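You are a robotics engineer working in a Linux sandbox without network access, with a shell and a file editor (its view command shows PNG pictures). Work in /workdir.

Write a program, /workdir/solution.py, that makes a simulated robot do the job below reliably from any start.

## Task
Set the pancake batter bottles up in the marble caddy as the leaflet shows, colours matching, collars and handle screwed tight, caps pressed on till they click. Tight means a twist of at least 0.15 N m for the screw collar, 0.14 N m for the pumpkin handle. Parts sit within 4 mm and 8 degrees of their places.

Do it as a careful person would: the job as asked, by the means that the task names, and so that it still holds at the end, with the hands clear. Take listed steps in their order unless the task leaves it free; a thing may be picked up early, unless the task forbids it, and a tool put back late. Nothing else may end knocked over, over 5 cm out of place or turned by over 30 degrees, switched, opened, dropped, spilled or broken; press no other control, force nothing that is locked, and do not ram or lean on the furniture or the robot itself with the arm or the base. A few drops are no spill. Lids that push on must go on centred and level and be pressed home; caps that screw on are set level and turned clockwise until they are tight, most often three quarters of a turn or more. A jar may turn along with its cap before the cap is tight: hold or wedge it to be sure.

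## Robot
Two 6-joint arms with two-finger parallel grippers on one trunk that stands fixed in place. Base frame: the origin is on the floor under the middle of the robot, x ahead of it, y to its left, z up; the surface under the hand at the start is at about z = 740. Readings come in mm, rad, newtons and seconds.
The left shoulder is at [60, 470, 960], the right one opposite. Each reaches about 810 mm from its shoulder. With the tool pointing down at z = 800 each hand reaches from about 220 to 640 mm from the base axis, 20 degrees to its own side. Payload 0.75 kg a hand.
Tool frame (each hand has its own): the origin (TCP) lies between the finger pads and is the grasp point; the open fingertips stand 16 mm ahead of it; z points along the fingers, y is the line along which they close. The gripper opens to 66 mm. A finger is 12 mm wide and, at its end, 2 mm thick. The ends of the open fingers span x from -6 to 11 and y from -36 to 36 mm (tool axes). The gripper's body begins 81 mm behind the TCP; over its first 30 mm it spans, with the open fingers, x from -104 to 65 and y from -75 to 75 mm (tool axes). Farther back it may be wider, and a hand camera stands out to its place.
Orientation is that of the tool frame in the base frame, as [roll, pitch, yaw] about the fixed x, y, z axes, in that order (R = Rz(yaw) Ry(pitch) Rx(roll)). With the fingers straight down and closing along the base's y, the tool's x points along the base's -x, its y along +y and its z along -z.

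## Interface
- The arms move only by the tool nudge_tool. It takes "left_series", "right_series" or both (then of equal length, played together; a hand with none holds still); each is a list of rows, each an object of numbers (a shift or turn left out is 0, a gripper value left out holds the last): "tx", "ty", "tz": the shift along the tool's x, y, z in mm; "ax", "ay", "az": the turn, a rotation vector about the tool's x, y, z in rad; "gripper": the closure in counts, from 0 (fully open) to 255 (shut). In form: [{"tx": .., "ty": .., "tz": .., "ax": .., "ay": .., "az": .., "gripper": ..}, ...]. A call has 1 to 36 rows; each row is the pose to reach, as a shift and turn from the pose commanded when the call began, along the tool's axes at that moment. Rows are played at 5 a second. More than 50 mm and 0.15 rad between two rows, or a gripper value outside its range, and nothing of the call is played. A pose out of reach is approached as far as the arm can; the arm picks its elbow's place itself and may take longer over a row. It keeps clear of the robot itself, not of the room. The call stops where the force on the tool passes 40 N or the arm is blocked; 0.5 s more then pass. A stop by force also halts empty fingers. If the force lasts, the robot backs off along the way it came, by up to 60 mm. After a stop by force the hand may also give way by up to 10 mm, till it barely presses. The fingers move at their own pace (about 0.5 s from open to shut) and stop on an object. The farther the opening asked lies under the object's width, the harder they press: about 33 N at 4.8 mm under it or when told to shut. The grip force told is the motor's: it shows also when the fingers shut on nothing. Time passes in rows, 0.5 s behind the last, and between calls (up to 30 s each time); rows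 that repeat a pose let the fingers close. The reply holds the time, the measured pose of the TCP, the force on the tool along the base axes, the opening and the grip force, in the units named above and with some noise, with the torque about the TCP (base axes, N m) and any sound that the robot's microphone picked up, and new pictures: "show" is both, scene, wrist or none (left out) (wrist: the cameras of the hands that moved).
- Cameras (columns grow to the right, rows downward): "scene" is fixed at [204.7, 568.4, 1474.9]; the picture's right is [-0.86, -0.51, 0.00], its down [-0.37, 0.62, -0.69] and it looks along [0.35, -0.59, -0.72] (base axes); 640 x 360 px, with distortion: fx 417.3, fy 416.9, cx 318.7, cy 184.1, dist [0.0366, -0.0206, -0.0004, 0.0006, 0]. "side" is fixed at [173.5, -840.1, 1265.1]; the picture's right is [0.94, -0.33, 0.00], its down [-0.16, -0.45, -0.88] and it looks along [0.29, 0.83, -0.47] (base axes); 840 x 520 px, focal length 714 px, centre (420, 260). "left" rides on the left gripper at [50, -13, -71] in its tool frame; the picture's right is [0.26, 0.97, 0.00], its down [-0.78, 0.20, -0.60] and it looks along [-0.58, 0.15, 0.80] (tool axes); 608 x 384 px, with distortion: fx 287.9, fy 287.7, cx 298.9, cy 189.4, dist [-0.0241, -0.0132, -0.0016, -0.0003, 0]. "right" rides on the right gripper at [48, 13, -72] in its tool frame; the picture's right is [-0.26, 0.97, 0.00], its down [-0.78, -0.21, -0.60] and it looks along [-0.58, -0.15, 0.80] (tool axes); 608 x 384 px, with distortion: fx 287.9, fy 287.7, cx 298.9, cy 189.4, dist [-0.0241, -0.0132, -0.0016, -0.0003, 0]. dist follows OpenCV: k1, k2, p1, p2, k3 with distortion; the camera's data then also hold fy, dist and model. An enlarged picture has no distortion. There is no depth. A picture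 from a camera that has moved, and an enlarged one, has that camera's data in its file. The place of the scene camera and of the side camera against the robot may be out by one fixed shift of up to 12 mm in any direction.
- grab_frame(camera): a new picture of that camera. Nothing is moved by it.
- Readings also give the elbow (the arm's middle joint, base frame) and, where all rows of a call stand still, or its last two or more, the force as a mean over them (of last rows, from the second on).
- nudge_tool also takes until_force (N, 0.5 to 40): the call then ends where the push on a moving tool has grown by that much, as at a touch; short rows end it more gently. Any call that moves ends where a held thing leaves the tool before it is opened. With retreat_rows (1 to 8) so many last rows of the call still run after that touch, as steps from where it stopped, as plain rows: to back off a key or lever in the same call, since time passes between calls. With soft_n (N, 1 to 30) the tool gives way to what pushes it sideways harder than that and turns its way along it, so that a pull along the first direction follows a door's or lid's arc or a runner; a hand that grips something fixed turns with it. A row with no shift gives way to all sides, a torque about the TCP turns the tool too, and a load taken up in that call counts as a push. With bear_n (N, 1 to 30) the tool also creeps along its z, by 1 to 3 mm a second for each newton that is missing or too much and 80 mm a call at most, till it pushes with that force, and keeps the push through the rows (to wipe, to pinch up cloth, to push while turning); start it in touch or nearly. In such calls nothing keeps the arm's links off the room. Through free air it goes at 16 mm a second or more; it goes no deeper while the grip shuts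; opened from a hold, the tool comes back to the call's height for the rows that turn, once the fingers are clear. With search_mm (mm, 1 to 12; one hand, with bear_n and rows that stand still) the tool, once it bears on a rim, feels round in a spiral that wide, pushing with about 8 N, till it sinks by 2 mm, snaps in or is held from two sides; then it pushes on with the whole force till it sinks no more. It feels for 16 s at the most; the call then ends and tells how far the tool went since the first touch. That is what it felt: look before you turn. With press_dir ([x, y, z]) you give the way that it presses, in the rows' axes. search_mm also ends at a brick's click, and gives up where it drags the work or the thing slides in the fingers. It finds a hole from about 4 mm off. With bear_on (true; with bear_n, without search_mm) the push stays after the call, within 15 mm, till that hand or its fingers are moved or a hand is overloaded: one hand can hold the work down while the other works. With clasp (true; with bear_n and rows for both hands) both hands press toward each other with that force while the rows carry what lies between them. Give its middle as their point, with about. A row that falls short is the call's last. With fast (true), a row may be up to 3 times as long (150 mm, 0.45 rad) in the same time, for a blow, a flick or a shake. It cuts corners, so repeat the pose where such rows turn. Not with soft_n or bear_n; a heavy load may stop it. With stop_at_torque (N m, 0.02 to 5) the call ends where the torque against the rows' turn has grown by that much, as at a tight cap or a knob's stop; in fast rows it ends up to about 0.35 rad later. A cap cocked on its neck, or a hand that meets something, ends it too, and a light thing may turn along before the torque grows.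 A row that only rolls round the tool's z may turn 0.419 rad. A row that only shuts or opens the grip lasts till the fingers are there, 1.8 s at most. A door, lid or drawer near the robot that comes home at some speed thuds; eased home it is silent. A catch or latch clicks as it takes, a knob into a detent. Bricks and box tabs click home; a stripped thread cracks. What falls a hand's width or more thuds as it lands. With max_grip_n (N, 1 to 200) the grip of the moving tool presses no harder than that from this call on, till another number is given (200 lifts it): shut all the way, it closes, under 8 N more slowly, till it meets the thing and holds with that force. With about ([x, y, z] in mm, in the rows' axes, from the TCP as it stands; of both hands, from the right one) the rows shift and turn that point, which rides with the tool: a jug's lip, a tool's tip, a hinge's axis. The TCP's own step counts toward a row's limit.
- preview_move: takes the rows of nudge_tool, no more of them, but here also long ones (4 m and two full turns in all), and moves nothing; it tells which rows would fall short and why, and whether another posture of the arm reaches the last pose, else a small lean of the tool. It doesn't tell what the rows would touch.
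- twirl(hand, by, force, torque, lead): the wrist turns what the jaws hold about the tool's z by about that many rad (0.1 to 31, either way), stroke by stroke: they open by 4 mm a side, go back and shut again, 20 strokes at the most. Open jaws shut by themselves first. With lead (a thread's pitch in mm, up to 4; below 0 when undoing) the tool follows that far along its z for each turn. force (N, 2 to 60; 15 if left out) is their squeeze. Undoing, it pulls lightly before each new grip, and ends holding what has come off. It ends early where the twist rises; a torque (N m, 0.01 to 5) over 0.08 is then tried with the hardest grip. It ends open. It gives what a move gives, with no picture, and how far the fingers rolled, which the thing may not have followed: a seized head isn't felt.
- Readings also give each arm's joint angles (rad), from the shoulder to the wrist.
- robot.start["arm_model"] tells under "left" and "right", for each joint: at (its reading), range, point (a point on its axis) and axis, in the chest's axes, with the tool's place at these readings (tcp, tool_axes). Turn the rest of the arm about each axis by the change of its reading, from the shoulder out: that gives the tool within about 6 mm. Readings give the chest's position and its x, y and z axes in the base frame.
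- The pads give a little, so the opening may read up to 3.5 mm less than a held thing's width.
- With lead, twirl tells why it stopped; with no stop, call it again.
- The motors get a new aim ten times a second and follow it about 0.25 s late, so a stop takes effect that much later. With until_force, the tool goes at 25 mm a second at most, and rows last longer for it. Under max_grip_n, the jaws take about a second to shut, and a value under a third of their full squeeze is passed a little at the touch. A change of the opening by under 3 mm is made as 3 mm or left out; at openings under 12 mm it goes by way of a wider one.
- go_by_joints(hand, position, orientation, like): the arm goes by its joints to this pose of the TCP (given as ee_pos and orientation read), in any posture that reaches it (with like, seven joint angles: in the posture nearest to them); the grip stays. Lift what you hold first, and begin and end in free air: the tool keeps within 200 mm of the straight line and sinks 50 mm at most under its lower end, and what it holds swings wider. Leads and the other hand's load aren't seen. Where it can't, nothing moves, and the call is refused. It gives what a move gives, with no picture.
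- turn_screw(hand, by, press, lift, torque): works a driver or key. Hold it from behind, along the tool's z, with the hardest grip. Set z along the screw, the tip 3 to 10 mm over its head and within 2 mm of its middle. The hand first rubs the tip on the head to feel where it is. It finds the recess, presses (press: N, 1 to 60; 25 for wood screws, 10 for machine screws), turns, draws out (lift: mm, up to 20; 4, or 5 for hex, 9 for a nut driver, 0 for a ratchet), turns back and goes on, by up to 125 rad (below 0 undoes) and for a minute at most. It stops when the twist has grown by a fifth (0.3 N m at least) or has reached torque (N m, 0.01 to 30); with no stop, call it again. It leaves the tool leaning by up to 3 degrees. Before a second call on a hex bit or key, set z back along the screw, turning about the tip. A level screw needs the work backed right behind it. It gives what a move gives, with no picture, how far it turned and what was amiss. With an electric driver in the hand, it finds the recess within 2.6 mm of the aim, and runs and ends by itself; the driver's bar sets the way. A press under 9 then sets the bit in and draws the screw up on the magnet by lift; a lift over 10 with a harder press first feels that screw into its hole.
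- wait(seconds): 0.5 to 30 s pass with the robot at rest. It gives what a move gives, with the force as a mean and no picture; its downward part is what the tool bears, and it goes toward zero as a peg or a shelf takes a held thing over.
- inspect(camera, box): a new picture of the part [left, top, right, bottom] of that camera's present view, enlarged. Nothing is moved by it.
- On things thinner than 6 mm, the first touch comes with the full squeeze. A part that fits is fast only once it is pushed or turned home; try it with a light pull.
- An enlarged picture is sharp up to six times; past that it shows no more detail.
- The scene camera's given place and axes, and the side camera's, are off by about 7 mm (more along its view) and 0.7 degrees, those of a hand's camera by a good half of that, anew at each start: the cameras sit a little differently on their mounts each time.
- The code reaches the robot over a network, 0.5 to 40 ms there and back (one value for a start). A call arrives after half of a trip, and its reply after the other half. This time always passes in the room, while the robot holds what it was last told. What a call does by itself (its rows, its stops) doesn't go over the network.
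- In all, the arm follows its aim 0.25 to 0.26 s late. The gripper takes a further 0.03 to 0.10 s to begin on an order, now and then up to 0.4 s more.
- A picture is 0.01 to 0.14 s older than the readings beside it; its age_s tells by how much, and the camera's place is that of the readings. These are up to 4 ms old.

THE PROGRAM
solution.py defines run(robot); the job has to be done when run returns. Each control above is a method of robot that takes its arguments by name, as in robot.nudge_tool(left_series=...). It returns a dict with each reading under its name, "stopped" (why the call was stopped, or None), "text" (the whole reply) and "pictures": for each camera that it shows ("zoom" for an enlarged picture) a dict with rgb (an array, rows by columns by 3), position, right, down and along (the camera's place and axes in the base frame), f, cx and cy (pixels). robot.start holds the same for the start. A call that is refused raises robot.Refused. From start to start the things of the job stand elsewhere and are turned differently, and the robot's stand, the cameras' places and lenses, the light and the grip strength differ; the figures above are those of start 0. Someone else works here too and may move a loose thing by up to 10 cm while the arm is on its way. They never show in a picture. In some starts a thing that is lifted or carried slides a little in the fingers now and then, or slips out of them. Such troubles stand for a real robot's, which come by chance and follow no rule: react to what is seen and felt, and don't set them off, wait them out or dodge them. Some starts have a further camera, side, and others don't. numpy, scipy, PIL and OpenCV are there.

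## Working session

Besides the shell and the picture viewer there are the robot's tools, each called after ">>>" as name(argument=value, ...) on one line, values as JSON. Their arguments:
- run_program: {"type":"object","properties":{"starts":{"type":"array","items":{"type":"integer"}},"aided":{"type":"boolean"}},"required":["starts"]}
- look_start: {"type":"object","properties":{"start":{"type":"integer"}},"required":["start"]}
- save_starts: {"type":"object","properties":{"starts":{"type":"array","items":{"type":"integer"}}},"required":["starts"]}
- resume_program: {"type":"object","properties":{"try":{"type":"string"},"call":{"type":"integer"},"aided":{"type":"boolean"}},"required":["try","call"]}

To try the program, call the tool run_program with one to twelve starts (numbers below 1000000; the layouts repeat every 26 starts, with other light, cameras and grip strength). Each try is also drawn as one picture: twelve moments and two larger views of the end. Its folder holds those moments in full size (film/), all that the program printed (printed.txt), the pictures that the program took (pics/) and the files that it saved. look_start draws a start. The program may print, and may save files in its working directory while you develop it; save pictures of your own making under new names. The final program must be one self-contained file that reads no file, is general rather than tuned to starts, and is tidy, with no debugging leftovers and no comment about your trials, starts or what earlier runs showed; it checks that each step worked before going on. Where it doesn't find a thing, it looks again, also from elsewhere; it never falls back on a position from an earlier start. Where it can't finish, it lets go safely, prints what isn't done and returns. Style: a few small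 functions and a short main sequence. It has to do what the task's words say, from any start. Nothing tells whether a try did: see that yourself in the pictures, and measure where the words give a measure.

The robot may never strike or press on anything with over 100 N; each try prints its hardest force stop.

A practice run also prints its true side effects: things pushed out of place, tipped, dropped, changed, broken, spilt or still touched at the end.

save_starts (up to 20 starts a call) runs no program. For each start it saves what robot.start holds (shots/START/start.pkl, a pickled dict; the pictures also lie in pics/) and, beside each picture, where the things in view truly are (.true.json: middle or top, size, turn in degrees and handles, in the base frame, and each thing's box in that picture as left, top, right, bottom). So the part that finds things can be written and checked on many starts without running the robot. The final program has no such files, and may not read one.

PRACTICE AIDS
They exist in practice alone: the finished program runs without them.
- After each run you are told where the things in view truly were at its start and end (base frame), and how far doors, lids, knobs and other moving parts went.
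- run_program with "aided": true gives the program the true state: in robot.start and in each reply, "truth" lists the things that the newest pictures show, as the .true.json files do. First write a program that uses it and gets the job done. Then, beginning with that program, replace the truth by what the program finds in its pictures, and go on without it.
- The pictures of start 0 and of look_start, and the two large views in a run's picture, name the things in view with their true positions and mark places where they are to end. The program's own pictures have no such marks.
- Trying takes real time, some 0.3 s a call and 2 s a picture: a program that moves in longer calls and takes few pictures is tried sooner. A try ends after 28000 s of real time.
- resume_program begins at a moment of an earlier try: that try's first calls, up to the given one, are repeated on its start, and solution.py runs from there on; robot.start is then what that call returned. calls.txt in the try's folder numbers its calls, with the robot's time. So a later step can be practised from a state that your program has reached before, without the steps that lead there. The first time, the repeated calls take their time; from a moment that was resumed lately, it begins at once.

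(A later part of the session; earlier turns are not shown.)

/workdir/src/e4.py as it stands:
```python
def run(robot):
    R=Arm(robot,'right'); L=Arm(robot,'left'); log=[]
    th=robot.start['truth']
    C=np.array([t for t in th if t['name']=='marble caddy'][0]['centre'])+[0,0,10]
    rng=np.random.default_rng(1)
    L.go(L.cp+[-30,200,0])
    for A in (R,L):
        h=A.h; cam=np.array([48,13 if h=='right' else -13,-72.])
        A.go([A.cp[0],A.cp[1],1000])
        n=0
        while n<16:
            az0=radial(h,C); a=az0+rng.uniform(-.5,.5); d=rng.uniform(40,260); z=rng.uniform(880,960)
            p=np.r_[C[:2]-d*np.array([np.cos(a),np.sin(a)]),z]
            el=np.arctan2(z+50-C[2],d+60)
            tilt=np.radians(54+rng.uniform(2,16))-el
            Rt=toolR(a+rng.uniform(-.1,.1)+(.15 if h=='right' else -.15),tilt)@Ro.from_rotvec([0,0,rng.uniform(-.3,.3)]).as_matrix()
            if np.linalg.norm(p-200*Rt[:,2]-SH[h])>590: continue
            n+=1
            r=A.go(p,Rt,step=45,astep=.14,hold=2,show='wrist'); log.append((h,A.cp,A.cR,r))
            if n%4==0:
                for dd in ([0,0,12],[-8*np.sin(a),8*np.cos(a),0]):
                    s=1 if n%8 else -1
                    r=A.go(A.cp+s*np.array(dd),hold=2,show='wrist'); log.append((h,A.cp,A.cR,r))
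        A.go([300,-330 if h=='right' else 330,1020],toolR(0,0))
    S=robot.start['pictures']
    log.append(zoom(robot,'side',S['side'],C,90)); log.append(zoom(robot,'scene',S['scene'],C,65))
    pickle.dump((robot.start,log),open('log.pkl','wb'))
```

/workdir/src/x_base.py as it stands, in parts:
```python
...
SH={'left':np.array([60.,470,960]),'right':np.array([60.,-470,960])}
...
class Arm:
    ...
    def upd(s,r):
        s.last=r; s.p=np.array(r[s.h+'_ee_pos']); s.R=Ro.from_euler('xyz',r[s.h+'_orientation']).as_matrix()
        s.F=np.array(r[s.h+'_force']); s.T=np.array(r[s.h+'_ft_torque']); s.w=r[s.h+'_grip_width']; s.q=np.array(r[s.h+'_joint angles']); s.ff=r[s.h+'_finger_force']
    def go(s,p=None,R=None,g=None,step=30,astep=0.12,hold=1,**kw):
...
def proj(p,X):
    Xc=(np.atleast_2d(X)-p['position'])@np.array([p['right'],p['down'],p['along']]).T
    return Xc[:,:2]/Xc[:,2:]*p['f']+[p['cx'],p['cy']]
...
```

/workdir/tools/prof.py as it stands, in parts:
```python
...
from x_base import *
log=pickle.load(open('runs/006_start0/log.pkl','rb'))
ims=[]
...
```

View /workdir/tmp/a.png

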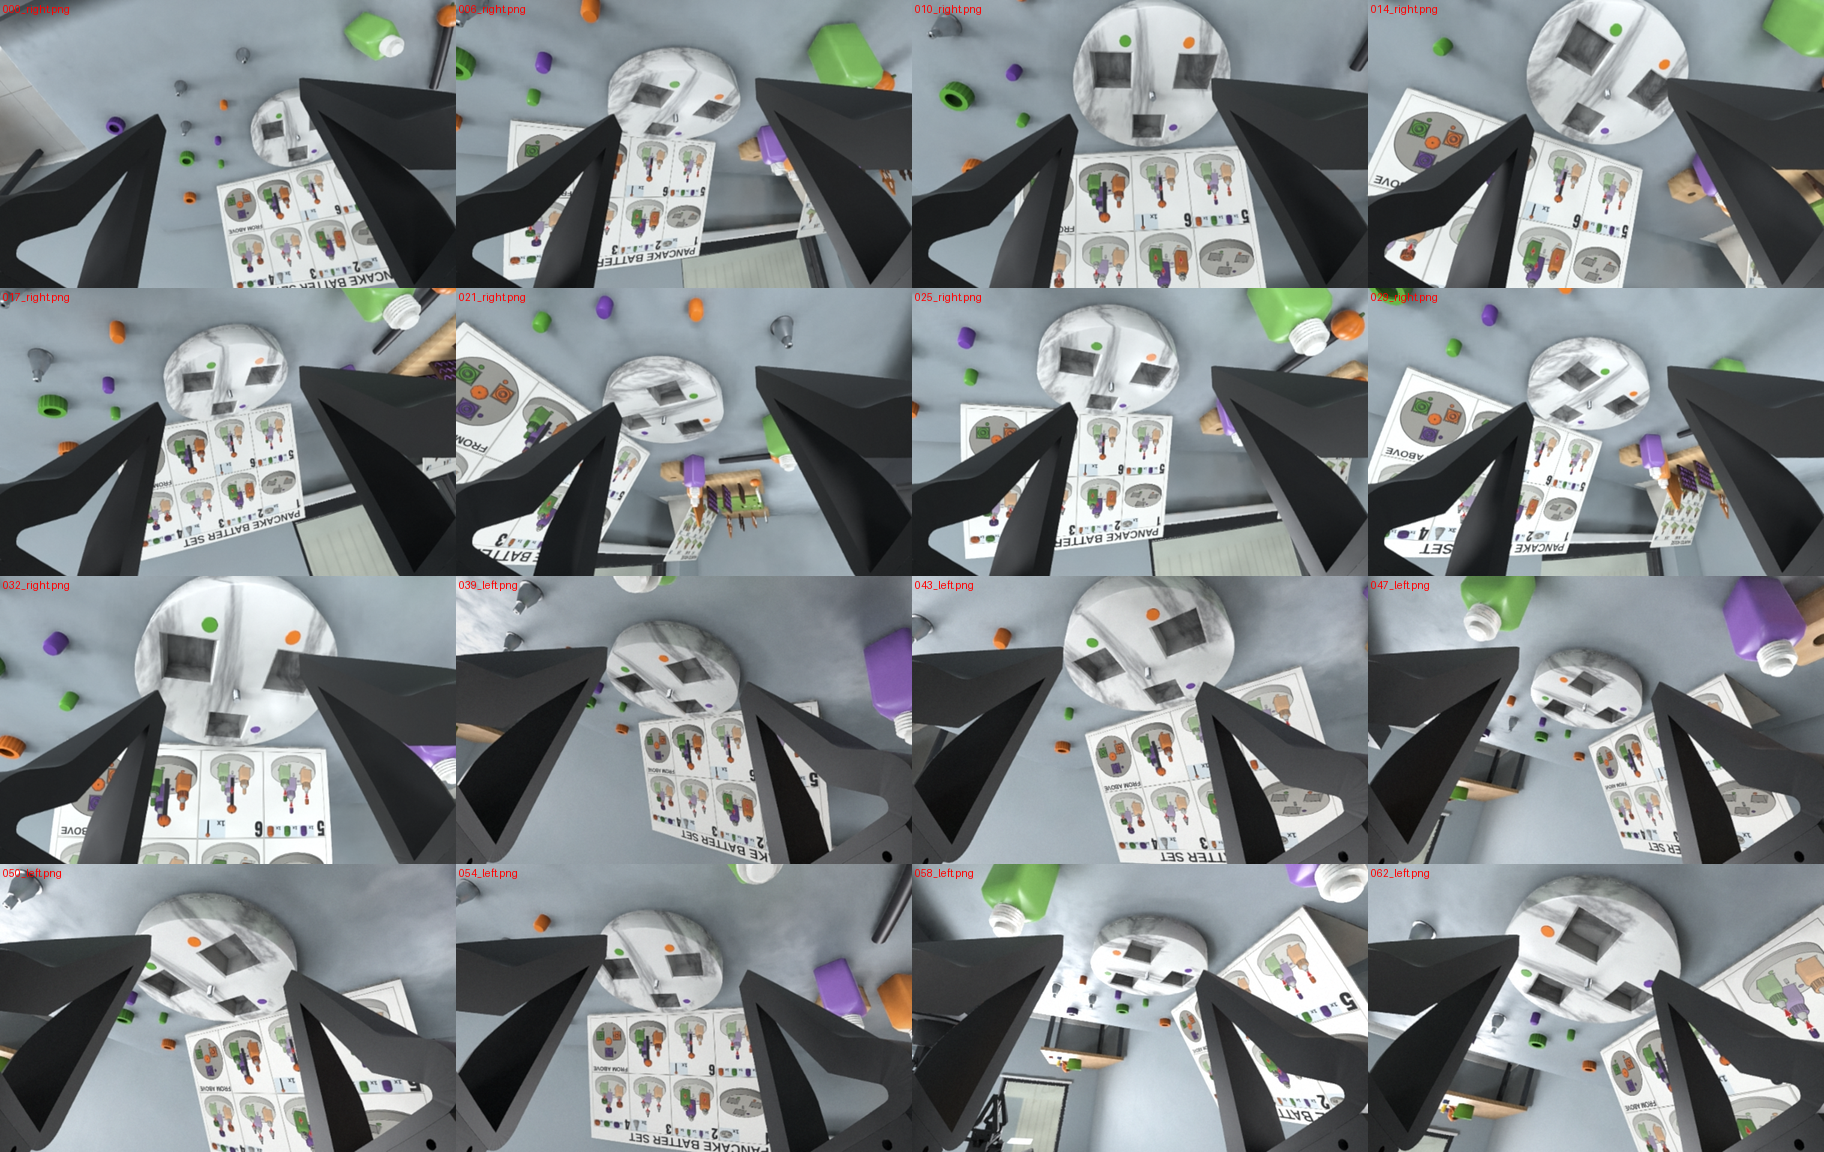

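```bash
cd /workdir; cat > tools/ba.py <<'E'
import sys; sys.path.insert(0,'src')
from x_base import *
from scipy.optimize import least_squares
from scipy.sparse import lil_matrix
start,log=pickle.load(open(sys.argv[1]+'/log.pkl','rb'))
V=[l for l in log if isinstance(l,tuple)]
def camR(p): 
    U,_,Vt=np.linalg.svd(np.array([p['right'],p['down'],p['along']]).T); return U@Vt
masks={}
for h in('right','left'):
    m=np.max([cv2.cvtColor(r['pictures'][h]['rgb'],cv2.COLOR_RGB2GRAY) for hh,_,_,r in V if hh==h],0)<95
    masks[h]=(255*~(cv2.dilate(m.astype(np.uint8),np.ones((11,11)))>0)).astype(np.uint8)
sift=cv2.SIFT_create(contrastThreshold=0.02); F=[]
for h,_,_,r in V:
    p=r['pictures'][h]; g=cv2.cvtColor(p['rgb'],cv2.COLOR_RGB2GRAY)
    k,d=sift.detectAndCompute(g,masks[h]); u=np.array([x.pt for x in k])+0.25
    K=np.array([[p['f'],0,p['cx']],[0,p['fy'],p['cy']],[0,0,1]])
    n=cv2.undistortPoints(u[:,None],K,p['dist'])[:,0]; n=np.c_[n,np.ones(len(n))]
    d=np.sqrt(d/d.sum(1,keepdims=True))
    F.append((n,d,camR(p),p['position']))
par={}
def find(a):
    while par.setdefault(a,a)!=a: a=par[a]
    return a
for i in range(len(F)):
  for j in range(i):
    if np.dot(F[i][2][:,2],F[j][2][:,2])<0.75: continue
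    S=F[i][1]@F[j][1].T; b=S.argmax(1); s=np.sort(S,1); ok=(np.sqrt(2-2*s[:,-1])<0.75*np.sqrt(2-2*s[:,-2]))&(S.argmax(0)[b]==np.arange(len(b)))
    a=np.where(ok)[0]; b=b[ok]
    if len(a)<20: continue
    E,m=cv2.findEssentialMat(F[i][0][a,:2],F[j][0][b,:2],np.eye(3),cv2.RANSAC,0.999,1/288)
    if m is None or m.sum()<18: continue
    for x,y in zip(a[m[:,0]>0],b[m[:,0]>0]): par[find((i,x))]=find((j,y))
T={}
for a in list(par): T.setdefault(find(a),[]).append(a)
T=[t for t in T.values() if len(t)>=3 and len(set(i for i,_ in t))==len(t)]
def tri(t,Rs,Ps):
    A=np.zeros((3,3));b=np.zeros(3)
    for i,k in t:
        d=Rs[i]@F[i][0][k]; d/=np.linalg.norm(d); M=np.eye(3)-np.outer(d,d); A+=M; b+=M@Ps[i]
    return np.linalg.solve(A+1e-7*np.eye(3),b),np.linalg.eigvalsh(A)[0]
Rs=[f[2] for f in F]; Ps=[f[3].copy() for f in F]
T=[t for t in T if tri(t,Rs,Ps)[1]>0.02]
X=np.array([tri(t,Rs,Ps)[0] for t in T]); print(len(T),'tracks')
ci=np.array([i for t in T for i,k in t]); pi=np.array([j for j,t in enumerate(T) for _ in t]); ob=np.array([F[i][0][k][:2] for t in T for i,k in t])
Rs=np.array(Rs);Ps=np.array(Ps);R0=Rs.copy();P0=Ps.copy();N=len(F)
def skew(v): 
    M=np.zeros(v.shape[:-1]+(3,3)); M[...,0,1]=-v[...,2];M[...,0,2]=v[...,1];M[...,1,2]=-v[...,0]; return M-np.swapaxes(M,-1,-2)
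for it in range(60):
    D=X[pi]-Ps[ci]; Xc=np.einsum('nji,nj->ni',Rs[ci],D); z=np.maximum(Xc[:,2],20); r=(Xc[:,:2]/z[:,None]-ob)*288
    Jp=np.zeros((len(z),2,3)); Jp[:,0,0]=Jp[:,1,1]=288/z; Jp[:,:,2]=-288*Xc[:,:2]/z[:,None]**2
    JX=Jp@np.swapaxes(Rs[ci],1,2); Jc=np.concatenate([JX@skew(D),-JX],2)
    sc=max(0.5,20*0.85**it); e=np.linalg.norm(r,axis=1); w=1/(1+(e/sc)**2)/(0.6*sc)**2*(Xc[:,2]>20)
    Hxx=np.zeros((len(X),3,3)); np.add.at(Hxx,pi,w[:,None,None]*np.swapaxes(JX,1,2)@JX); Hxx+=1e-5*np.eye(3)
    gx=np.zeros((len(X),3)); np.add.at(gx,pi,w[:,None]*np.einsum('nij,ni->nj',JX,r))
    Hcx=np.zeros((N,len(X),6,3)); Hcx[ci,pi]=w[:,None,None]*np.swapaxes(Jc,1,2)@JX; Hcx=Hcx.transpose(1,0,2,3).reshape(len(X),N*6,3)
    Hc=np.zeros((N,6,6)); np.add.at(Hc,ci,w[:,None,None]*np.swapaxes(Jc,1,2)@Jc); gc=np.zeros((N,6)); np.add.at(gc,ci,w[:,None]*np.einsum('nij,ni->nj',Jc,r))
    pw=np.r_[[1/.06**2]*3,[1/8**2]*3]; dev=np.c_[Ro.from_matrix(Rs@np.swapaxes(R0,1,2)).as_rotvec(),Ps-P0]
    import scipy.linalg as sl
    H=sl.block_diag(*(Hc+np.diag(pw))); g=(gc+pw*dev).ravel(); Hi=np.linalg.inv(Hxx); Y=Hcx@Hi
    H-=np.einsum('pai,pbi->ab',Y,Hcx,optimize=True); g=g-np.einsum('pai,pi->a',Y,gx)
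    dc=-np.linalg.solve(H,g); X-=np.einsum('pij,pj->pi',Hi,gx+np.einsum('pai,a->pi',Hcx,dc)); dc=dc.reshape(N,6)
    Rs=Ro.from_rotvec(dc[:,:3]).as_matrix()@Rs; Ps+=dc[:,3:]
print('med err',np.median(e),(e<1).mean())
cnt=np.bincount(ci[e<1],minlength=N)
pickle.dump((Rs,Ps,cnt,X,Hc),open(sys.argv[1]+'/ba.pkl','wb'))
if len(sys.argv)>2:
  for i,(h,cp,cR,r) in enumerate(V): print(h[0],cnt[i],np.degrees(dev[i,:3]).round(1),dev[i,3:].round(1),np.round(r[h+'_joint angles'],2)[[0,1,3,4,5,6]])
E
python3 tools/ba.py runs/007_start17 v;python3 tools/ba.py runs/007_start0; python3 tools/ba.py runs/007_start6
```

```text
1879 tracks
med err 0.24795763312221825 0.8790573876915087
r 241 [-1.5 -2.2  2.9] [-0.1 -6.   6.3] [ 0.73  0.03  2.29  0.68  0.16 -0.82]
r 249 [-1.6 -2.5  1.8] [ 2.8  2.5 -3.5] [ 0.65  0.61  1.13  0.12  1.29 -0.61]
r 322 [ 0.4 -1.3  3.9] [-4.3  0.2  4.7] [ 0.89  0.2   1.95 -0.21  0.55  0.35]
r 317 [-0.9 -2.4  1.5] [-3.7  3.8 -5.2] [ 0.82  0.81  0.72 -0.01  1.55  0.52]
r 337 [-0.9 -2.4  1.3] [-3.1  4.2 -5.2] [ 0.82  0.81  0.66 -0.01  1.6   0.52]
r 346 [-0.9 -2.4  1.3] [-3.4  4.2 -5.4] [ 0.82  0.84  0.61 -0.01  1.62  0.53]
r 252 [-2.6 -2.1  1.8] [ 5.  -2.1 -2.2] [ 0.47  0.38  1.58  0.35  0.98 -0.68]
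r 324 [-0.  -2.   2.8] [-6.   2.1 -0.6] [ 0.94  0.51  1.33 -0.12  1.1   0.74]
r 315 [-1.3 -2.5  1.5] [ 0.6  3.9 -4.4] [ 0.73  0.74  0.83  0.04  1.47 -0.09]
r 416 [ 0.8 -1.   4.1] [-8.3  1.5  5.6] [ 1.04  0.19  1.83 -0.4   0.74  1.  ]
r 431 [ 0.8 -0.8  4.2] [-8.7  1.5  5.4] [ 1.04  0.19  1.85 -0.42  0.7   1.03]
r 438 [ 0.8 -0.9  4.2] [-8.7  1.   5.6] [ 1.03  0.19  1.87 -0.41  0.69  1.02]
r 406 [ 0.3 -1.7  3.4] [-3.8  1.8  3. ] [ 0.94  0.26  1.68 -0.23  0.81  0.53]
r 274 [-1.7 -2.5  1.7] [ 2.9  2.1 -4.4] [ 0.62  0.62  1.1   0.13  1.32 -0.45]
r 179 [-2.6 -2.1  1.8] [ 7. -3.  2.] [ 0.47  0.21  1.8   0.39  0.9  -1.17]
r 348 [ 0.6 -1.2  3.9] [-7.1  1.7  3.3] [ 0.98  0.33  1.71 -0.31  0.7   0.61]
r 361 [ 0.6 -1.4  3.8] [-6.6  1.7  3.4] [ 0.98  0.33  1.69 -0.29  0.74  0.6 ]
r 358 [ 0.6 -1.3  3.8] [-6.4  1.8  3.3] [ 0.99  0.33  1.66 -0.3   0.76  0.61]
r 203 [-2.  -2.4  1.7] [ 6.   0.5 -0.8] [ 0.55  0.38  1.46  0.24  1.1  -0.96]
r 186 [-1.7 -2.5  1.5] [ 0.7  3.6 -5.5] [ 0.65  0.86  0.75  0.1   1.46 -0.53]
r 306 [-1.2 -2.2  2.4] [ 3.9 -1.7  3.3] [ 0.67  0.13  1.87  0.18  0.78 -0.47]
r 264 [-0.8 -2.4  1.9] [-5.   3.8 -5.9] [ 0.83  0.85  0.77 -0.04  1.4   0.42]
r 259 [-0.7 -2.3  2. ] [-5.2  3.8 -5.5] [ 0.83  0.85  0.79 -0.04  1.36  0.42]
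r 220 [-0.8 -2.4  2.1] [-5.5  3.2 -5.7] [ 0.82  0.84  0.84 -0.04  1.34  0.42]
l 269 [ 1.5  0.2 -1.3] [ 5.  -3.8  6.9] [ 1.08  0.27  1.67 -0.37  0.85  0.59]
l 340 [ 1.6  0.6 -1.7] [ 2.9 -1.3  1.5] [ 0.85  0.43  1.62 -0.04  0.66  0.29]
l 320 [ 1.6  0.7 -2. ] [ 0.  -0.6  0.9] [ 0.75  0.19  2.    0.25  0.39 -0.16]
l 331 [ 1.7  0.4 -1.3] [ 4.9 -3.1  3.4] [ 0.94  0.55  1.36 -0.21  0.86  0.36]
l 331 [ 1.7  0.4 -1.3] [ 5.3 -3.   3.5] [ 0.94  0.55  1.34 -0.21  0.88  0.36]
l 345 [ 1.7  0.4 -1.3] [ 4.9 -3.3  3.4] [ 0.94  0.55  1.35 -0.2   0.88  0.35]
l 113 [ 1.5  0.7 -1.6] [ 3.  -2.5 -2.7] [ 0.63  0.55  1.38  0.33  0.89 -1.09]
l 229 [ 1.5  0.6 -1.7] [ 3.9 -2.9  2.8] [ 0.84  0.29  1.72 -0.    0.74 -0.26]
l 186 [ 1.6  1.1 -1.8] [ 2.3  0.4 -1.7] [ 0.48  0.13  1.9   0.44  0.8  -0.92]
l 289 [ 1.6  0.8 -1.9] [ 2.2 -1.3 -0.6] [ 0.72  0.44  1.64  0.2   0.63 -0.26]
l 298 [ 1.7  0.8 -1.9] [ 1.4 -1.4 -0.7] [ 0.72  0.45  1.64  0.2   0.6  -0.26]
l 291 [ 1.7  0.8 -1.9] [ 1.5 -1.5 -0.3] [ 0.73  0.45  1.65  0.2   0.59 -0.25]
l 319 [ 1.7  0.5 -1.7] [ 2.9 -1.9  1.5] [ 0.86  0.45  1.58 -0.06  0.64  0.23]
l 192 [ 1.5  0.9 -2.1] [-0.8 -1.7 -0.5] [ 0.63  0.29  1.94  0.56  0.48 -0.9 ]
l 392 [ 1.6  0.5 -1.5] [ 4.7 -1.9  4.6] [ 0.99  0.31  1.65 -0.23  0.85  0.74]
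l 127 [ 1.4  1.2 -1.9] [-0.2  0.1 -3.8] [ 0.35  0.24  1.86  0.71  0.83 -1.51]
l 124 [ 1.4  1.2 -1.9] [ 0.   0.1 -4.1] [ 0.35  0.24  1.84  0.7   0.86 -1.49]
l 116 [ 1.5  1.2 -1.8] [-0.2  0.7 -4.4] [ 0.34  0.24  1.81  0.69  0.87 -1.49]
l 197 [ 1.5  0.9 -1.8] [ 2.4 -0.7 -3.6] [ 0.56  0.5   1.53  0.48  0.81 -0.83]
l 405 [ 1.5  0.4 -1.4] [ 2.8 -2.3  6.5] [ 1.11  0.3   1.72 -0.5   0.79  1.3 ]
l 161 [ 1.6  0.8 -1.5] [ 4.4 -1.8 -3.2] [ 0.62  0.64  1.24  0.31  1.   -0.74]
l 258 [ 1.5  0.9 -2. ] [ 1.5 -0.9 -0.3] [ 0.67  0.33  1.8   0.35  0.61 -0.42]
l 285 [ 1.6  0.9 -2. ] [ 1.2 -0.8 -0.5] [ 0.67  0.33  1.82  0.36  0.58 -0.43]
l 271 [ 1.5  0.8 -2. ] [ 1.1 -0.8 -0.3] [ 0.7   0.33  1.83  0.36  0.56 -0.41]
1849 tracks
med err 0.2759184858622326 0.858634274458306
1914 tracks
med err 0.2464109379263245 0.8761343627251794
```

```bash
cd /workdir; cat > tools/kfit.py <<'E'
import sys; sys.path.insert(0,'src')
from x_base import *
from scipy.optimize import least_squares
def rz(a): c,s=np.cos(a),np.sin(a); return np.array([[c,-s,0],[s,c,0],[0,0,1]])
def ry(a): c,s=np.cos(a),np.sin(a); return np.array([[c,0,s],[0,1,0],[-s,0,c]])
def fk(h,q,full=False):
    R0=rz(q[0]); R1=R0@ry(q[1]); e=SH[h]+R1@[60,0,300.]; R2=R1@ry(q[2]); w=e+R2@[0,0,300.]; R3=R2@rz(q[3]); R=R3@ry(q[4])@rz(q[5]); p=w+R[:,2]*199.7
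    if full: return p,R,[SH[h],SH[h],e,w,w,w],[R0[:,2],R0[:,1],R0[:,1],R2[:,2],R3[:,1],R[:,2]]
    return p,R
def grav(h,q):
    p,R,O,A=fk(h,q,True); m=[((O[1]+O[2])/2,0.8,1),((O[2]+O[3])/2,0.75,2),(O[3]+R[:,2]*90-R[:,0]*12,0.75,5)]
    return np.array([sum(np.cross(c-O[j],[0,0,-9.81e-3*k])@A[j] for c,k,l in m if j<=l) for j in range(6)])
def qread(h,r):
    q=np.array(r[h+'_joint angles'])[[0,1,3,4,5,6]]
    return q*([1,1,1,1,1,1] if h=='right' else [-1,1,1,-1,1,-1])
def camR(p): 
    U,_,Vt=np.linalg.svd(np.array([p['right'],p['down'],p['along']]).T); return U@Vt
if __name__=='__main__':
  for D in sys.argv[1:]:
    start,log=pickle.load(open(D+'/log.pkl','rb')); V=[l for l in log if isinstance(l,tuple)]
    Rs,Ps,cnt,X,Hc=pickle.load(open(D+'/ba.pkl','rb'))
    Q=[];M=[];res0=[]
    for h,_,_,r in V:
        p=np.array(r[h+'_ee_pos']); R=Ro.from_euler('xyz',r[h+'_orientation']).as_matrix(); q0=qread(h,r)
        def f(q):
            a,b=fk(h,q); return np.r_[(a-p)/.1,Ro.from_matrix(b@R.T).as_rotvec()/.001,(q-q0)/.003]
        q=least_squares(f,q0).x; Q.append(q); res0.append(q-q0); a,b=fk(h,q); pic=r['pictures'][h]
        M.append(np.r_[b.T@(pic['position']-a),Ro.from_matrix(b.T@camR(pic)).as_rotvec()])
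    M=np.array(M); hs=np.array([v[0]=='left' for v in V]).astype(int)
    print(D,'q-qread',np.mean(res0,0)*1e3,np.std(res0,0)*1e3,'mount sd',M[hs==0].std(0)*[1,1,1,57,57,57],M[hs==0].mean(0),M[hs==1].mean(0))
    Mm=[M[hs==k].mean(0) for k in (0,1)]; G=np.array([grav(v[0],q) for v,q in zip(V,Q)])
    dq=np.sign(np.diff(np.r_[[Q[0]],Q],axis=0))
    for mode in (0,1,2):
        def res(x,raw=False):
            o=[]; g=x[48:]
            for i,v in enumerate(V):
                k=hs[i]; y=x[24*k:24*k+24]
                p,R=fk(v[0],Q[i]+y[:6]+(mode>0)*y[12:18]*G[i]+(mode>1)*y[18:24]*dq[i]); c=p+R@(Mm[k][:3]+y[6:9]); Rc=R@Ro.from_rotvec(y[9:12]).as_matrix()@Ro.from_rotvec(Mm[k][3:]).as_matrix()
                Rg=Ro.from_rotvec(g[:3]).as_matrix(); c0=np.array([450,0,900]); c2=c0+g[3:6]+(1+g[6])*Rg@(Ps[i]-c0)
                o.append(np.r_[(c2-c),np.degrees(Ro.from_matrix(Rg@Rs[i]@Rc.T).as_rotvec())])
            o=np.array(o)
            if raw: return o
            pr=np.r_[[.06]*6,[3]*3,[.008]*3,[.02]*6,[.01]*6]
            return np.r_[(o/[.5,.5,.5,.08,.08,.08]).ravel(),x[:48]/np.r_[pr,pr],g/[.05,.05,.05,20,20,20,.1]]
        s=least_squares(res,np.zeros(55),loss='soft_l1',x_scale='jac'); o=res(s.x,True)
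        print(' mode',mode,'rms',np.sqrt((o**2).mean(0)),'gauge',np.degrees(s.x[48:51]),s.x[51:54],s.x[54].round(4))
        for k in(0,1):
            y=s.x[24*k:24*k+24]; print('   off',np.degrees(y[:6]),'mnt',y[6:9],np.degrees(y[9:12]),*(['comp',np.degrees(y[12:18])] if mode else []),*(['bl',np.degrees(y[18:])] if mode>1 else []))
E
python3 tools/kfit.py runs/007_start{17,0,6}
```

```text
runs/007_start17 q-qread [ 0.27 -1.29  1.52 -0.25 -0.51  0.14] [0.65 0.71 0.9  0.89 0.73 1.04] mount sd [0.2  0.15 0.18 0.05 0.05 0.04] [ 47.97  12.65 -73.09  -0.45  -0.58   1.76] [ 50.45 -13.17 -71.03  -0.55  -0.42   1.26]
 mode 0 rms [0.18 0.17 0.24 0.03 0.06 0.09] gauge [ 0.98 -2.15 -0.35] [ 1.74 10.98  5.43] -0.0124
   off [ 2.24  0.41 -0.47 -3.32 -3.28  1.08] mnt [ 0.69 -0.98 -0.53] [0.25 0.15 0.04]
   off [ 0.15 -0.    0.32  2.44  0.38  1.27] mnt [-3.99  1.79 -6.15] [-0.24  0.22  0.  ]
 mode 1 rms [0.19 0.18 0.22 0.03 0.05 0.09] gauge [ 0.98 -2.11 -0.34] [ 1.74 10.71  4.24] -0.0121
   off [ 2.22  0.54 -0.93 -3.3  -3.31  1.04] mnt [ 0.59 -1.06 -0.36] [0.24 0.05 0.04] comp [-0.   -0.01  0.18  0.46 -0.16  0.01]
   off [0.14 0.1  0.49 2.4  0.34 1.27] mnt [-3.93  1.73 -5.61] [-0.24  0.17  0.  ] comp [ 0.   -0.   -0.05  0.19  0.05 -0.06]
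 mode 2 rms [0.18 0.18 0.21 0.03 0.05 0.09] gauge [ 0.98 -2.11 -0.34] [ 1.77 10.72  4.13] -0.0123
   off [ 2.22  0.55 -0.88 -3.3  -3.32  1.05] mnt [ 0.55 -1.07 -0.26] [0.24 0.04 0.04] comp [-0.   -0.01  0.17  0.46 -0.12  0.01] bl [ 0.    0.    0.   -0.01  0.01 -0.01]
   off [0.14 0.08 0.48 2.41 0.33 1.27] mnt [-3.92  1.75 -5.56] [-0.24  0.16  0.  ] comp [-0.    0.   -0.05  0.18  0.07 -0.05] bl [-0.01 -0.01 -0.   -0.01 -0.    0.  ]
runs/007_start0 q-qread [-0.13 -1.07  1.28 -0.02 -0.17  0.1 ] [0.63 0.64 0.94 0.83 0.9  1.01] mount sd [0.16 0.16 0.19 0.03 0.04 0.03] [ 48.06  12.82 -72.81  -0.45  -0.58   1.76] [ 49.99 -13.2  -71.29  -0.54  -0.42   1.26]
 mode 0 rms [0.23 0.19 0.33 0.03 0.04 0.05] gauge [ 0.66  1.06 -1.41] [-2.27  2.46  3.4 ] -0.0141
   off [-0.32 -0.32  0.07  3.33 -1.85  2.44] mnt [ 3.36  2.47 -3.56] [-0.18 -0.02  0.01]
   off [ 0.82 -0.4   0.36  0.39  1.45 -1.02] mnt [-9.43  0.28  2.78] [ 0.27 -0.03 -0.01]
 mode 1 rms [0.22 0.17 0.32 0.03 0.04 0.05] gauge [ 0.67  1.03 -1.39] [-2.57  2.6   3.69] -0.0143
   off [-0.29 -0.55  0.45  3.3  -1.94  2.47] mnt [ 3.67  2.54 -3.13] [-0.18  0.04  0.01] comp [-0.    0.02 -0.12 -0.26  0.57  0.11]
   off [ 0.8  -0.36 -0.05  0.41  1.44 -1.06] mnt [-9.68  0.2   2.43] [ 0.25 -0.09 -0.01] comp [ 0.   -0.01  0.15  0.19 -0.01 -0.23]
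 mode 2 rms [0.23 0.17 0.32 0.03 0.04 0.04] gauge [ 0.68  1.03 -1.39] [-2.59  2.63  3.7 ] -0.0147
   off [-0.29 -0.55  0.42  3.31 -1.93  2.46] mnt [ 3.62  2.53 -2.97] [-0.17  0.05  0.01] comp [ 0.    0.02 -0.11 -0.31  0.48  0.12] bl [ 0.01 -0.   -0.01  0.01 -0.02  0.03]
   off [ 0.8  -0.4  -0.11  0.41  1.45 -1.07] mnt [-9.68  0.2   2.52] [ 0.25 -0.09 -0.01] comp [ 0.   -0.01  0.17  0.2  -0.02 -0.16] bl [-0.01 -0.01 -0.   -0.01 -0.01 -0.02]
runs/007_start6 q-qread [ 0.21 -1.47  1.49 -0.27 -0.64  0.32] [0.66 0.61 0.91 0.99 0.9  1.18] mount sd [0.2  0.22 0.17 0.05 0.04 0.03] [ 48.36  12.89 -73.06  -0.45  -0.58   1.76] [ 48.2  -12.88 -72.07  -0.55  -0.42   1.26]
 mode 0 rms [0.36 0.22 0.27 0.04 0.04 0.04] gauge [-0.44  1.05  0.42] [ 6.85 -7.5   1.82] 0.0019
   off [-1.78 -0.43 -0.21  2.69  0.8  -0.3 ] mnt [-0.48 -2.94  2.06] [-0.2   0.73  0.03]
   off [ 0.27 -0.46  0.04 -2.65 -2.94 -3.43] mnt [-1.78  5.11  2.56] [-0.19  0.23 -0.09]
 mode 1 rms [0.28 0.19 0.23 0.03 0.04 0.03] gauge [-0.41  1.02  0.41] [ 6.39 -7.95  3.13] 0.0018
   off [-1.79 -0.85 -0.24  2.68  0.77 -0.28] mnt [-0.02 -2.86  2.09] [-0.21  0.79  0.04] comp [-0.    0.03  0.03 -0.32  0.39  0.04]
   off [ 0.19 -0.34 -1.19 -2.57 -2.94 -3.53] mnt [-2.35  4.86  1.52] [-0.22  0.25 -0.09] comp [ 0.   -0.02  0.38 -0.07 -0.03 -0.07]
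 mode 2 rms [0.27 0.19 0.22 0.03 0.04 0.03] gauge [-0.4   1.02  0.41] [ 6.34 -7.87  3.16] 0.0018
   off [-1.78 -0.86 -0.22  2.68  0.77 -0.28] mnt [-0.05 -2.85  2.09] [-0.21  0.79  0.04] comp [-0.    0.04  0.02 -0.33  0.38  0.03] bl [ 0.   -0.01 -0.01 -0.   -0.   -0.  ]
   off [ 0.19 -0.34 -1.31 -2.56 -2.94 -3.54] mnt [-2.4   4.84  1.47] [-0.22  0.24 -0.09] comp [ 0.   -0.02  0.42 -0.05 -0.03 -0.02] bl [ 0.   -0.   -0.   -0.02 -0.01 -0.02]
```

```bash
cd /workdir
sed -n '/^def rz/,/^def camR/p' tools/kfit.py | head -n -1 > src/x_kin.py
cat >> src/x_kin.py <<'E'
def rq(h,r):
    from scipy.optimize import least_squares
    p=np.array(r[h+'_ee_pos']); R=Ro.from_euler('xyz',r[h+'_orientation']).as_matrix(); q0=qread(h,r)
    def f(q):
        a,b=fk(h,q); return np.r_[(a-p)/.1,Ro.from_matrix(b@R.T).as_rotvec()/.001,(q-q0)/.003]
    return least_squares(f,q0).x
def rows(h,qc,qs):
    p0,R0=fk(h,qc); out=[]
    for q in qs:
        p,R=fk(h,q); out.append(dict(zip(['tx','ty','tz','ax','ay','az'],map(float,np.r_[R0.T@(p-p0),Ro.from_matrix(R0.T@R).as_rotvec()]))))
    return out
E
cat > src/e5.py <<'E'
def run(robot):
    log=[]; qc={}
    for h,q in (('right',[0.35,0.5,1.25,0.2,0.7,0.1]),('left',[-0.45,0.1,1.8,-0.5,0.8,0.3])):
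        qc[h]=np.array(q); p,R=fk(h,qc[h])
        r=robot.go_by_joints(hand=h,position=list(p),orientation=list(Ro.from_matrix(R).as_euler('xyz')))
    def go(d,n=1,tag=None):
        kw={h+'_series':rows(h,qc[h],[qc[h]+d]*n) for h in qc}
        r=robot.nudge_tool(**kw)
        for h in qc: qc[h]=qc[h]+d
        log.append((tag,r['time_s'],{h:(qc[h].copy(),rq(h,r),r[h+'_force'],r[h+'_ft_torque']) for h in qc},r['stopped']))
    go(np.zeros(6))
    s=np.ones(6)
    for k,d in enumerate([.04,0,0,0]+[-.003]*14+[0,0]+[.003]*14+[0,0,-.04,0,0,.04,0,0]): go(s*d,tag=d)
    for n in (5,10,30): go(s*0,n,tag='wait')
    for d in (-.03,.03,-.06,.06): go(s*d,4,tag=d); go(s*0,1,tag=0)
    pickle.dump(log,open('log.pkl','wb'))
E
cat src/x_base.py src/x_kin.py src/e5.py > solution.py
```

```text
(no output)
```

>>> run_program(starts=[3,100])

```text
start 3: the program crashed; ended at 4 s after 4 calls; force stops 0; side effects: none; picture: runs/008_start3/film.png
truly, at the start (base frame, mm): batter bottle middle [666.0, 242.0, 795.0], turned -35.0 degrees; piping nozzle middle [477.0, -63.0, 759.0], turned 64.0 degrees; batter bottle middle [525.0, 330.0, 795.0], turned -14.0 degrees; piping nozzle middle [399.0, 49.0, 759.0], turned 138.0 degrees; batter bottle middle [468.0, 433.0, 795.0], turned -165.0 degrees; piping nozzle middle [436.0, -14.0, 759.0], turned -6.0 degrees; screw collar middle [682.0, -174.0, 750.0], turned -87.0 degrees; nozzle cap middle [562.0, -46.0, 751.0], turned -166.0 degrees; screw collar middle [621.0, -287.0, 750.0], turned 141.0 degrees; nozzle cap middle [446.0, -200.0, 751.0], turned 16.0 degrees; screw collar middle [540.0, -261.0, 750.0], turned 88.0 degrees; nozzle cap middle [508.0, -174.0, 751.0], turned 151.0 degrees; pumpkin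 handle middle [625.0, 358.0, 755.0], turned -154.0 degrees; marble caddy middle [590.0, 90.0, 765.0], turned -90.0 degrees; sugar pumpkin middle [480.0, 540.0, 769.0], turned -90.0 degrees; handle rest middle [700.0, 390.0, 760.0], turned -90.0 degrees
truly, at the end (base frame, mm): batter bottle middle [666.0, 242.0, 795.0], turned -35.0 degrees; piping nozzle middle [477.0, -63.0, 759.0], turned 64.0 degrees; batter bottle middle [525.0, 330.0, 795.0], turned -14.0 degrees; piping nozzle middle [399.0, 49.0, 759.0], turned 138.0 degrees; batter bottle middle [468.0, 433.0, 795.0], turned -165.0 degrees; piping nozzle middle [436.0, -14.0, 759.0], turned -6.0 degrees; screw collar middle [682.0, -174.0, 750.0], turned -87.0 degrees; nozzle cap middle [562.0, -46.0, 751.0], turned -166.0 degrees; screw collar middle [621.0, -287.0, 750.0], turned 141.0 degrees; nozzle cap middle [446.0, -200.0, 751.0], turned 16.0 degrees; screw collar middle [540.0, -261.0, 750.0], turned 88.0 degrees; nozzle cap middle [508.0, -174.0, 751.0], turned 151.0 degrees; pumpkin handle middle [625.0, 358.0, 755.0], turned -154.0 degrees; marble caddy middle [590.0, 90.0, 765.0], turned -90.0 degrees; handle rest middle [700.0, 390.0, 760.0], turned -90.0 degrees; sugar pumpkin middle [480.0, 540.0, 769.0], turned -90.0 degrees
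Traceback (most recent call last):
  File "solution.py", line 71, in run
    for k,d in enumerate([.04,0,0,0]+[-.003]*14+[0,0]+[.003]*14+[0,0,-.04,0,0,.04,0,0]): go(s*d,tag=d)
                                                                                         ~~^^^^^^^^^^^
  File "solution.py", line 66, in go
    r=robot.nudge_tool(**kw)
Refused: row 1 steps farther than a row can; nothing moved

start 100: the program crashed; ended at 4 s after 4 calls; force stops 0; side effects: none; picture: runs/008_start100/film.png
truly, at the start (base frame, mm): batter bottle middle [419.0, 310.0, 795.0], turned -102.0 degrees; piping nozzle middle [417.0, -244.0, 759.0], turned -163.0 degrees; batter bottle middle [478.0, 241.0, 795.0], turned -75.0 degrees; piping nozzle middle [562.0, -119.0, 759.0], turned 60.0 degrees; batter bottle middle [599.0, 307.0, 795.0], turned 79.0 degrees; piping nozzle middle [487.0, -245.0, 759.0], turned 163.0 degrees; screw collar middle [399.0, 206.0, 750.0], turned 92.0 degrees; nozzle cap middle [649.0, -189.0, 751.0], turned 26.0 degrees; screw collar middle [385.0, 110.0, 750.0], turned 60.0 degrees; nozzle cap middle [419.0, -110.0, 751.0], turned 11.0 degrees; screw collar middle [362.0, -67.0, 750.0], turned -90.0 degrees; nozzle cap middle [538.0, -253.0, 751.0], turned -117.0 degrees; pumpkin handle middle [741.0, 331.0, 755.0], turned -47.0 degrees; marble caddy middle [540.0, 90.0, 765.0], turned -90.0 degrees; sugar pumpkin middle [430.0, 540.0, 769.0], turned -90.0 degrees; handle rest middle [650.0, 390.0, 760.0], turned -90.0 degrees
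truly, at the end (base frame, mm): batter bottle middle [419.0, 310.0, 795.0], turned -102.0 degrees; piping nozzle middle [417.0, -244.0, 759.0], turned -163.0 degrees; batter bottle middle [478.0, 241.0, 795.0], turned -75.0 degrees; piping nozzle middle [562.0, -119.0, 759.0], turned 60.0 degrees; batter bottle middle [599.0, 307.0, 795.0], turned 79.0 degrees; piping nozzle middle [487.0, -245.0, 759.0], turned 163.0 degrees; screw collar middle [399.0, 206.0, 750.0], turned 92.0 degrees; nozzle cap middle [649.0, -189.0, 751.0], turned 26.0 degrees; screw collar middle [385.0, 110.0, 750.0], turned 60.0 degrees; nozzle cap middle [419.0, -110.0, 751.0], turned 11.0 degrees; screw collar middle [362.0, -67.0, 750.0], turned -90.0 degrees; nozzle cap middle [538.0, -253.0, 751.0], turned -117.0 degrees; pumpkin handle middle [741.0, 331.0, 755.0], turned -47.0 degrees; marble caddy middle [540.0, 90.0, 765.0], turned -90.0 degrees; leaflet middle [788.0, 18.0, 873.0], turned -92.0 degrees; handle rest middle [650.0, 390.0, 760.0], turned -90.0 degrees
Traceback (most recent call last):
  File "solution.py", line 71, in run
    for k,d in enumerate([.04,0,0,0]+[-.003]*14+[0,0]+[.003]*14+[0,0,-.04,0,0,.04,0,0]): go(s*d,tag=d)
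                                                                                         ~~^^^^^^^^^^^
  File "solution.py", line 66, in go
    r=robot.nudge_tool(**kw)
Refused: row 1 steps farther than a row can; nothing moved
```

```bash
cd /workdir; cat > tools/fr.py <<'E'
import pickle,numpy as np,glob,sys
np.set_printoptions(precision=1,suppress=True,linewidth=200,floatmode='fixed')
L=[pickle.load(open(d+'/log.pkl','rb')) for d in sorted(glob.glob('runs/008_*'))]
for rows in zip(*L):
    print(f"{str(rows[0][0]):7}{rows[0][1]:5.0f}",*[' '.join(f'{x:5.1f}' for x in (r[2][h][1]-r[2][h][0])*1e3)+' |' for r,h in((rows[0],'right'),(rows[0],'left'),(rows[1],'right'))])
E
python3 tools/fr.py
```

```text
Traceback (most recent call last):
  File "/workdir/tools/fr.py", line 3, in <module>
    L=[pickle.load(open(d+'/log.pkl','rb')) for d in sorted(glob.glob('runs/008_*'))]
                   ~~~~^^^^^^^^^^^^^^^^^^^
FileNotFoundError: [Errno 2] No such file or directory: 'runs/008_start100/log.pkl'
```

```bash
cd /workdir; sed -i 's/s=np.ones(6)/s=np.array([1,1,-1,1,1,-1.])/; s/for d in (-.03,.03,-.06,.06)/for d in (-.02,.02,-.04,.04)/' src/e5.py; cat src/x_base.py src/x_kin.py src/e5.py > solution.py; sed -i 's/008_/009_/' tools/fr.py
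```

```text
(no output)
```

>>> run_program(starts=[3,100], aided=true)

```text
start 3: the program ran to its end; ended at 54 s after 56 calls; force stops 0; side effects: none; picture: runs/009_start3/film.png
truly, at the start (base frame, mm): batter bottle middle [666.0, 242.0, 795.0], turned -35.0 degrees; piping nozzle middle [477.0, -63.0, 759.0], turned 64.0 degrees; batter bottle middle [525.0, 330.0, 795.0], turned -14.0 degrees; piping nozzle middle [399.0, 49.0, 759.0], turned 138.0 degrees; batter bottle middle [468.0, 433.0, 795.0], turned -165.0 degrees; piping nozzle middle [436.0, -14.0, 759.0], turned -6.0 degrees; screw collar middle [682.0, -174.0, 750.0], turned -87.0 degrees; nozzle cap middle [562.0, -46.0, 751.0], turned -166.0 degrees; screw collar middle [621.0, -287.0, 750.0], turned 141.0 degrees; nozzle cap middle [446.0, -200.0, 751.0], turned 16.0 degrees; screw collar middle [540.0, -261.0, 750.0], turned 88.0 degrees; nozzle cap middle [508.0, -174.0, 751.0], turned 151.0 degrees; pumpkin handle middle [625.0, 358.0, 755.0], turned -154.0 degrees; marble caddy middle [590.0, 90.0, 765.0], turned -90.0 degrees; sugar pumpkin middle [480.0, 540.0, 769.0], turned -90.0 degrees; handle rest middle [700.0, 390.0, 760.0], turned -90.0 degrees
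truly, at the end (base frame, mm): batter bottle middle [666.0, 242.0, 795.0], turned -35.0 degrees; piping nozzle middle [477.0, -63.0, 759.0], turned 64.0 degrees; batter bottle middle [525.0, 330.0, 795.0], turned -14.0 degrees; piping nozzle middle [399.0, 49.0, 759.0], turned 138.0 degrees; batter bottle middle [468.0, 433.0, 795.0], turned -165.0 degrees; piping nozzle middle [436.0, -14.0, 759.0], turned -6.0 degrees; screw collar middle [682.0, -174.0, 750.0], turned -87.0 degrees; nozzle cap middle [562.0, -46.0, 751.0], turned -166.0 degrees; screw collar middle [621.0, -287.0, 750.0], turned 141.0 degrees; nozzle cap middle [446.0, -200.0, 751.0], turned 16.0 degrees; screw collar middle [540.0, -261.0, 750.0], turned 88.0 degrees; nozzle cap middle [508.0, -174.0, 751.0], turned 151.0 degrees; pumpkin handle middle [625.0, 358.0, 755.0], turned -154.0 degrees; marble caddy middle [590.0, 90.0, 765.0], turned -90.0 degrees; handle rest middle [700.0, 390.0, 760.0], turned -90.0 degrees; sugar pumpkin middle [480.0, 540.0, 769.0], turned -90.0 degrees

start 100: the program ran to its end; ended at 56 s after 56 calls; force stops 0; side effects: none; picture: runs/009_start100/film.png
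truly, at the start (base frame, mm): batter bottle middle [419.0, 310.0, 795.0], turned -102.0 degrees; piping nozzle middle [417.0, -244.0, 759.0], turned -163.0 degrees; batter bottle middle [478.0, 241.0, 795.0], turned -75.0 degrees; piping nozzle middle [562.0, -119.0, 759.0], turned 60.0 degrees; batter bottle middle [599.0, 307.0, 795.0], turned 79.0 degrees; piping nozzle middle [487.0, -245.0, 759.0], turned 163.0 degrees; screw collar middle [399.0, 206.0, 750.0], turned 92.0 degrees; nozzle cap middle [649.0, -189.0, 751.0], turned 26.0 degrees; screw collar middle [385.0, 110.0, 750.0], turned 60.0 degrees; nozzle cap middle [419.0, -110.0, 751.0], turned 11.0 degrees; screw collar middle [362.0, -67.0, 750.0], turned -90.0 degrees; nozzle cap middle [538.0, -253.0, 751.0], turned -117.0 degrees; pumpkin handle middle [741.0, 331.0, 755.0], turned -47.0 degrees; marble caddy middle [540.0, 90.0, 765.0], turned -90.0 degrees; sugar pumpkin middle [430.0, 540.0, 769.0], turned -90.0 degrees; handle rest middle [650.0, 390.0, 760.0], turned -90.0 degrees
truly, at the end (base frame, mm): batter bottle middle [419.0, 310.0, 795.0], turned -102.0 degrees; piping nozzle middle [417.0, -244.0, 759.0], turned -163.0 degrees; batter bottle middle [478.0, 241.0, 795.0], turned -75.0 degrees; piping nozzle middle [562.0, -119.0, 759.0], turned 60.0 degrees; batter bottle middle [599.0, 307.0, 795.0], turned 79.0 degrees; piping nozzle middle [487.0, -245.0, 759.0], turned 163.0 degrees; screw collar middle [399.0, 206.0, 750.0], turned 92.0 degrees; nozzle cap middle [649.0, -189.0, 751.0], turned 26.0 degrees; screw collar middle [385.0, 110.0, 750.0], turned 60.0 degrees; nozzle cap middle [419.0, -110.0, 751.0], turned 11.0 degrees; screw collar middle [362.0, -67.0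, 750.0], turned -90.0 degrees; nozzle cap middle [538.0, -253.0, 751.0], turned -117.0 degrees; pumpkin handle middle [741.0, 331.0, 755.0], turned -47.0 degrees; marble caddy middle [540.0, 90.0, 765.0], turned -90.0 degrees; leaflet middle [788.0, 18.0, 873.0], turned -92.0 degrees; handle rest middle [650.0, 390.0, 760.0], turned -90.0 degrees
```

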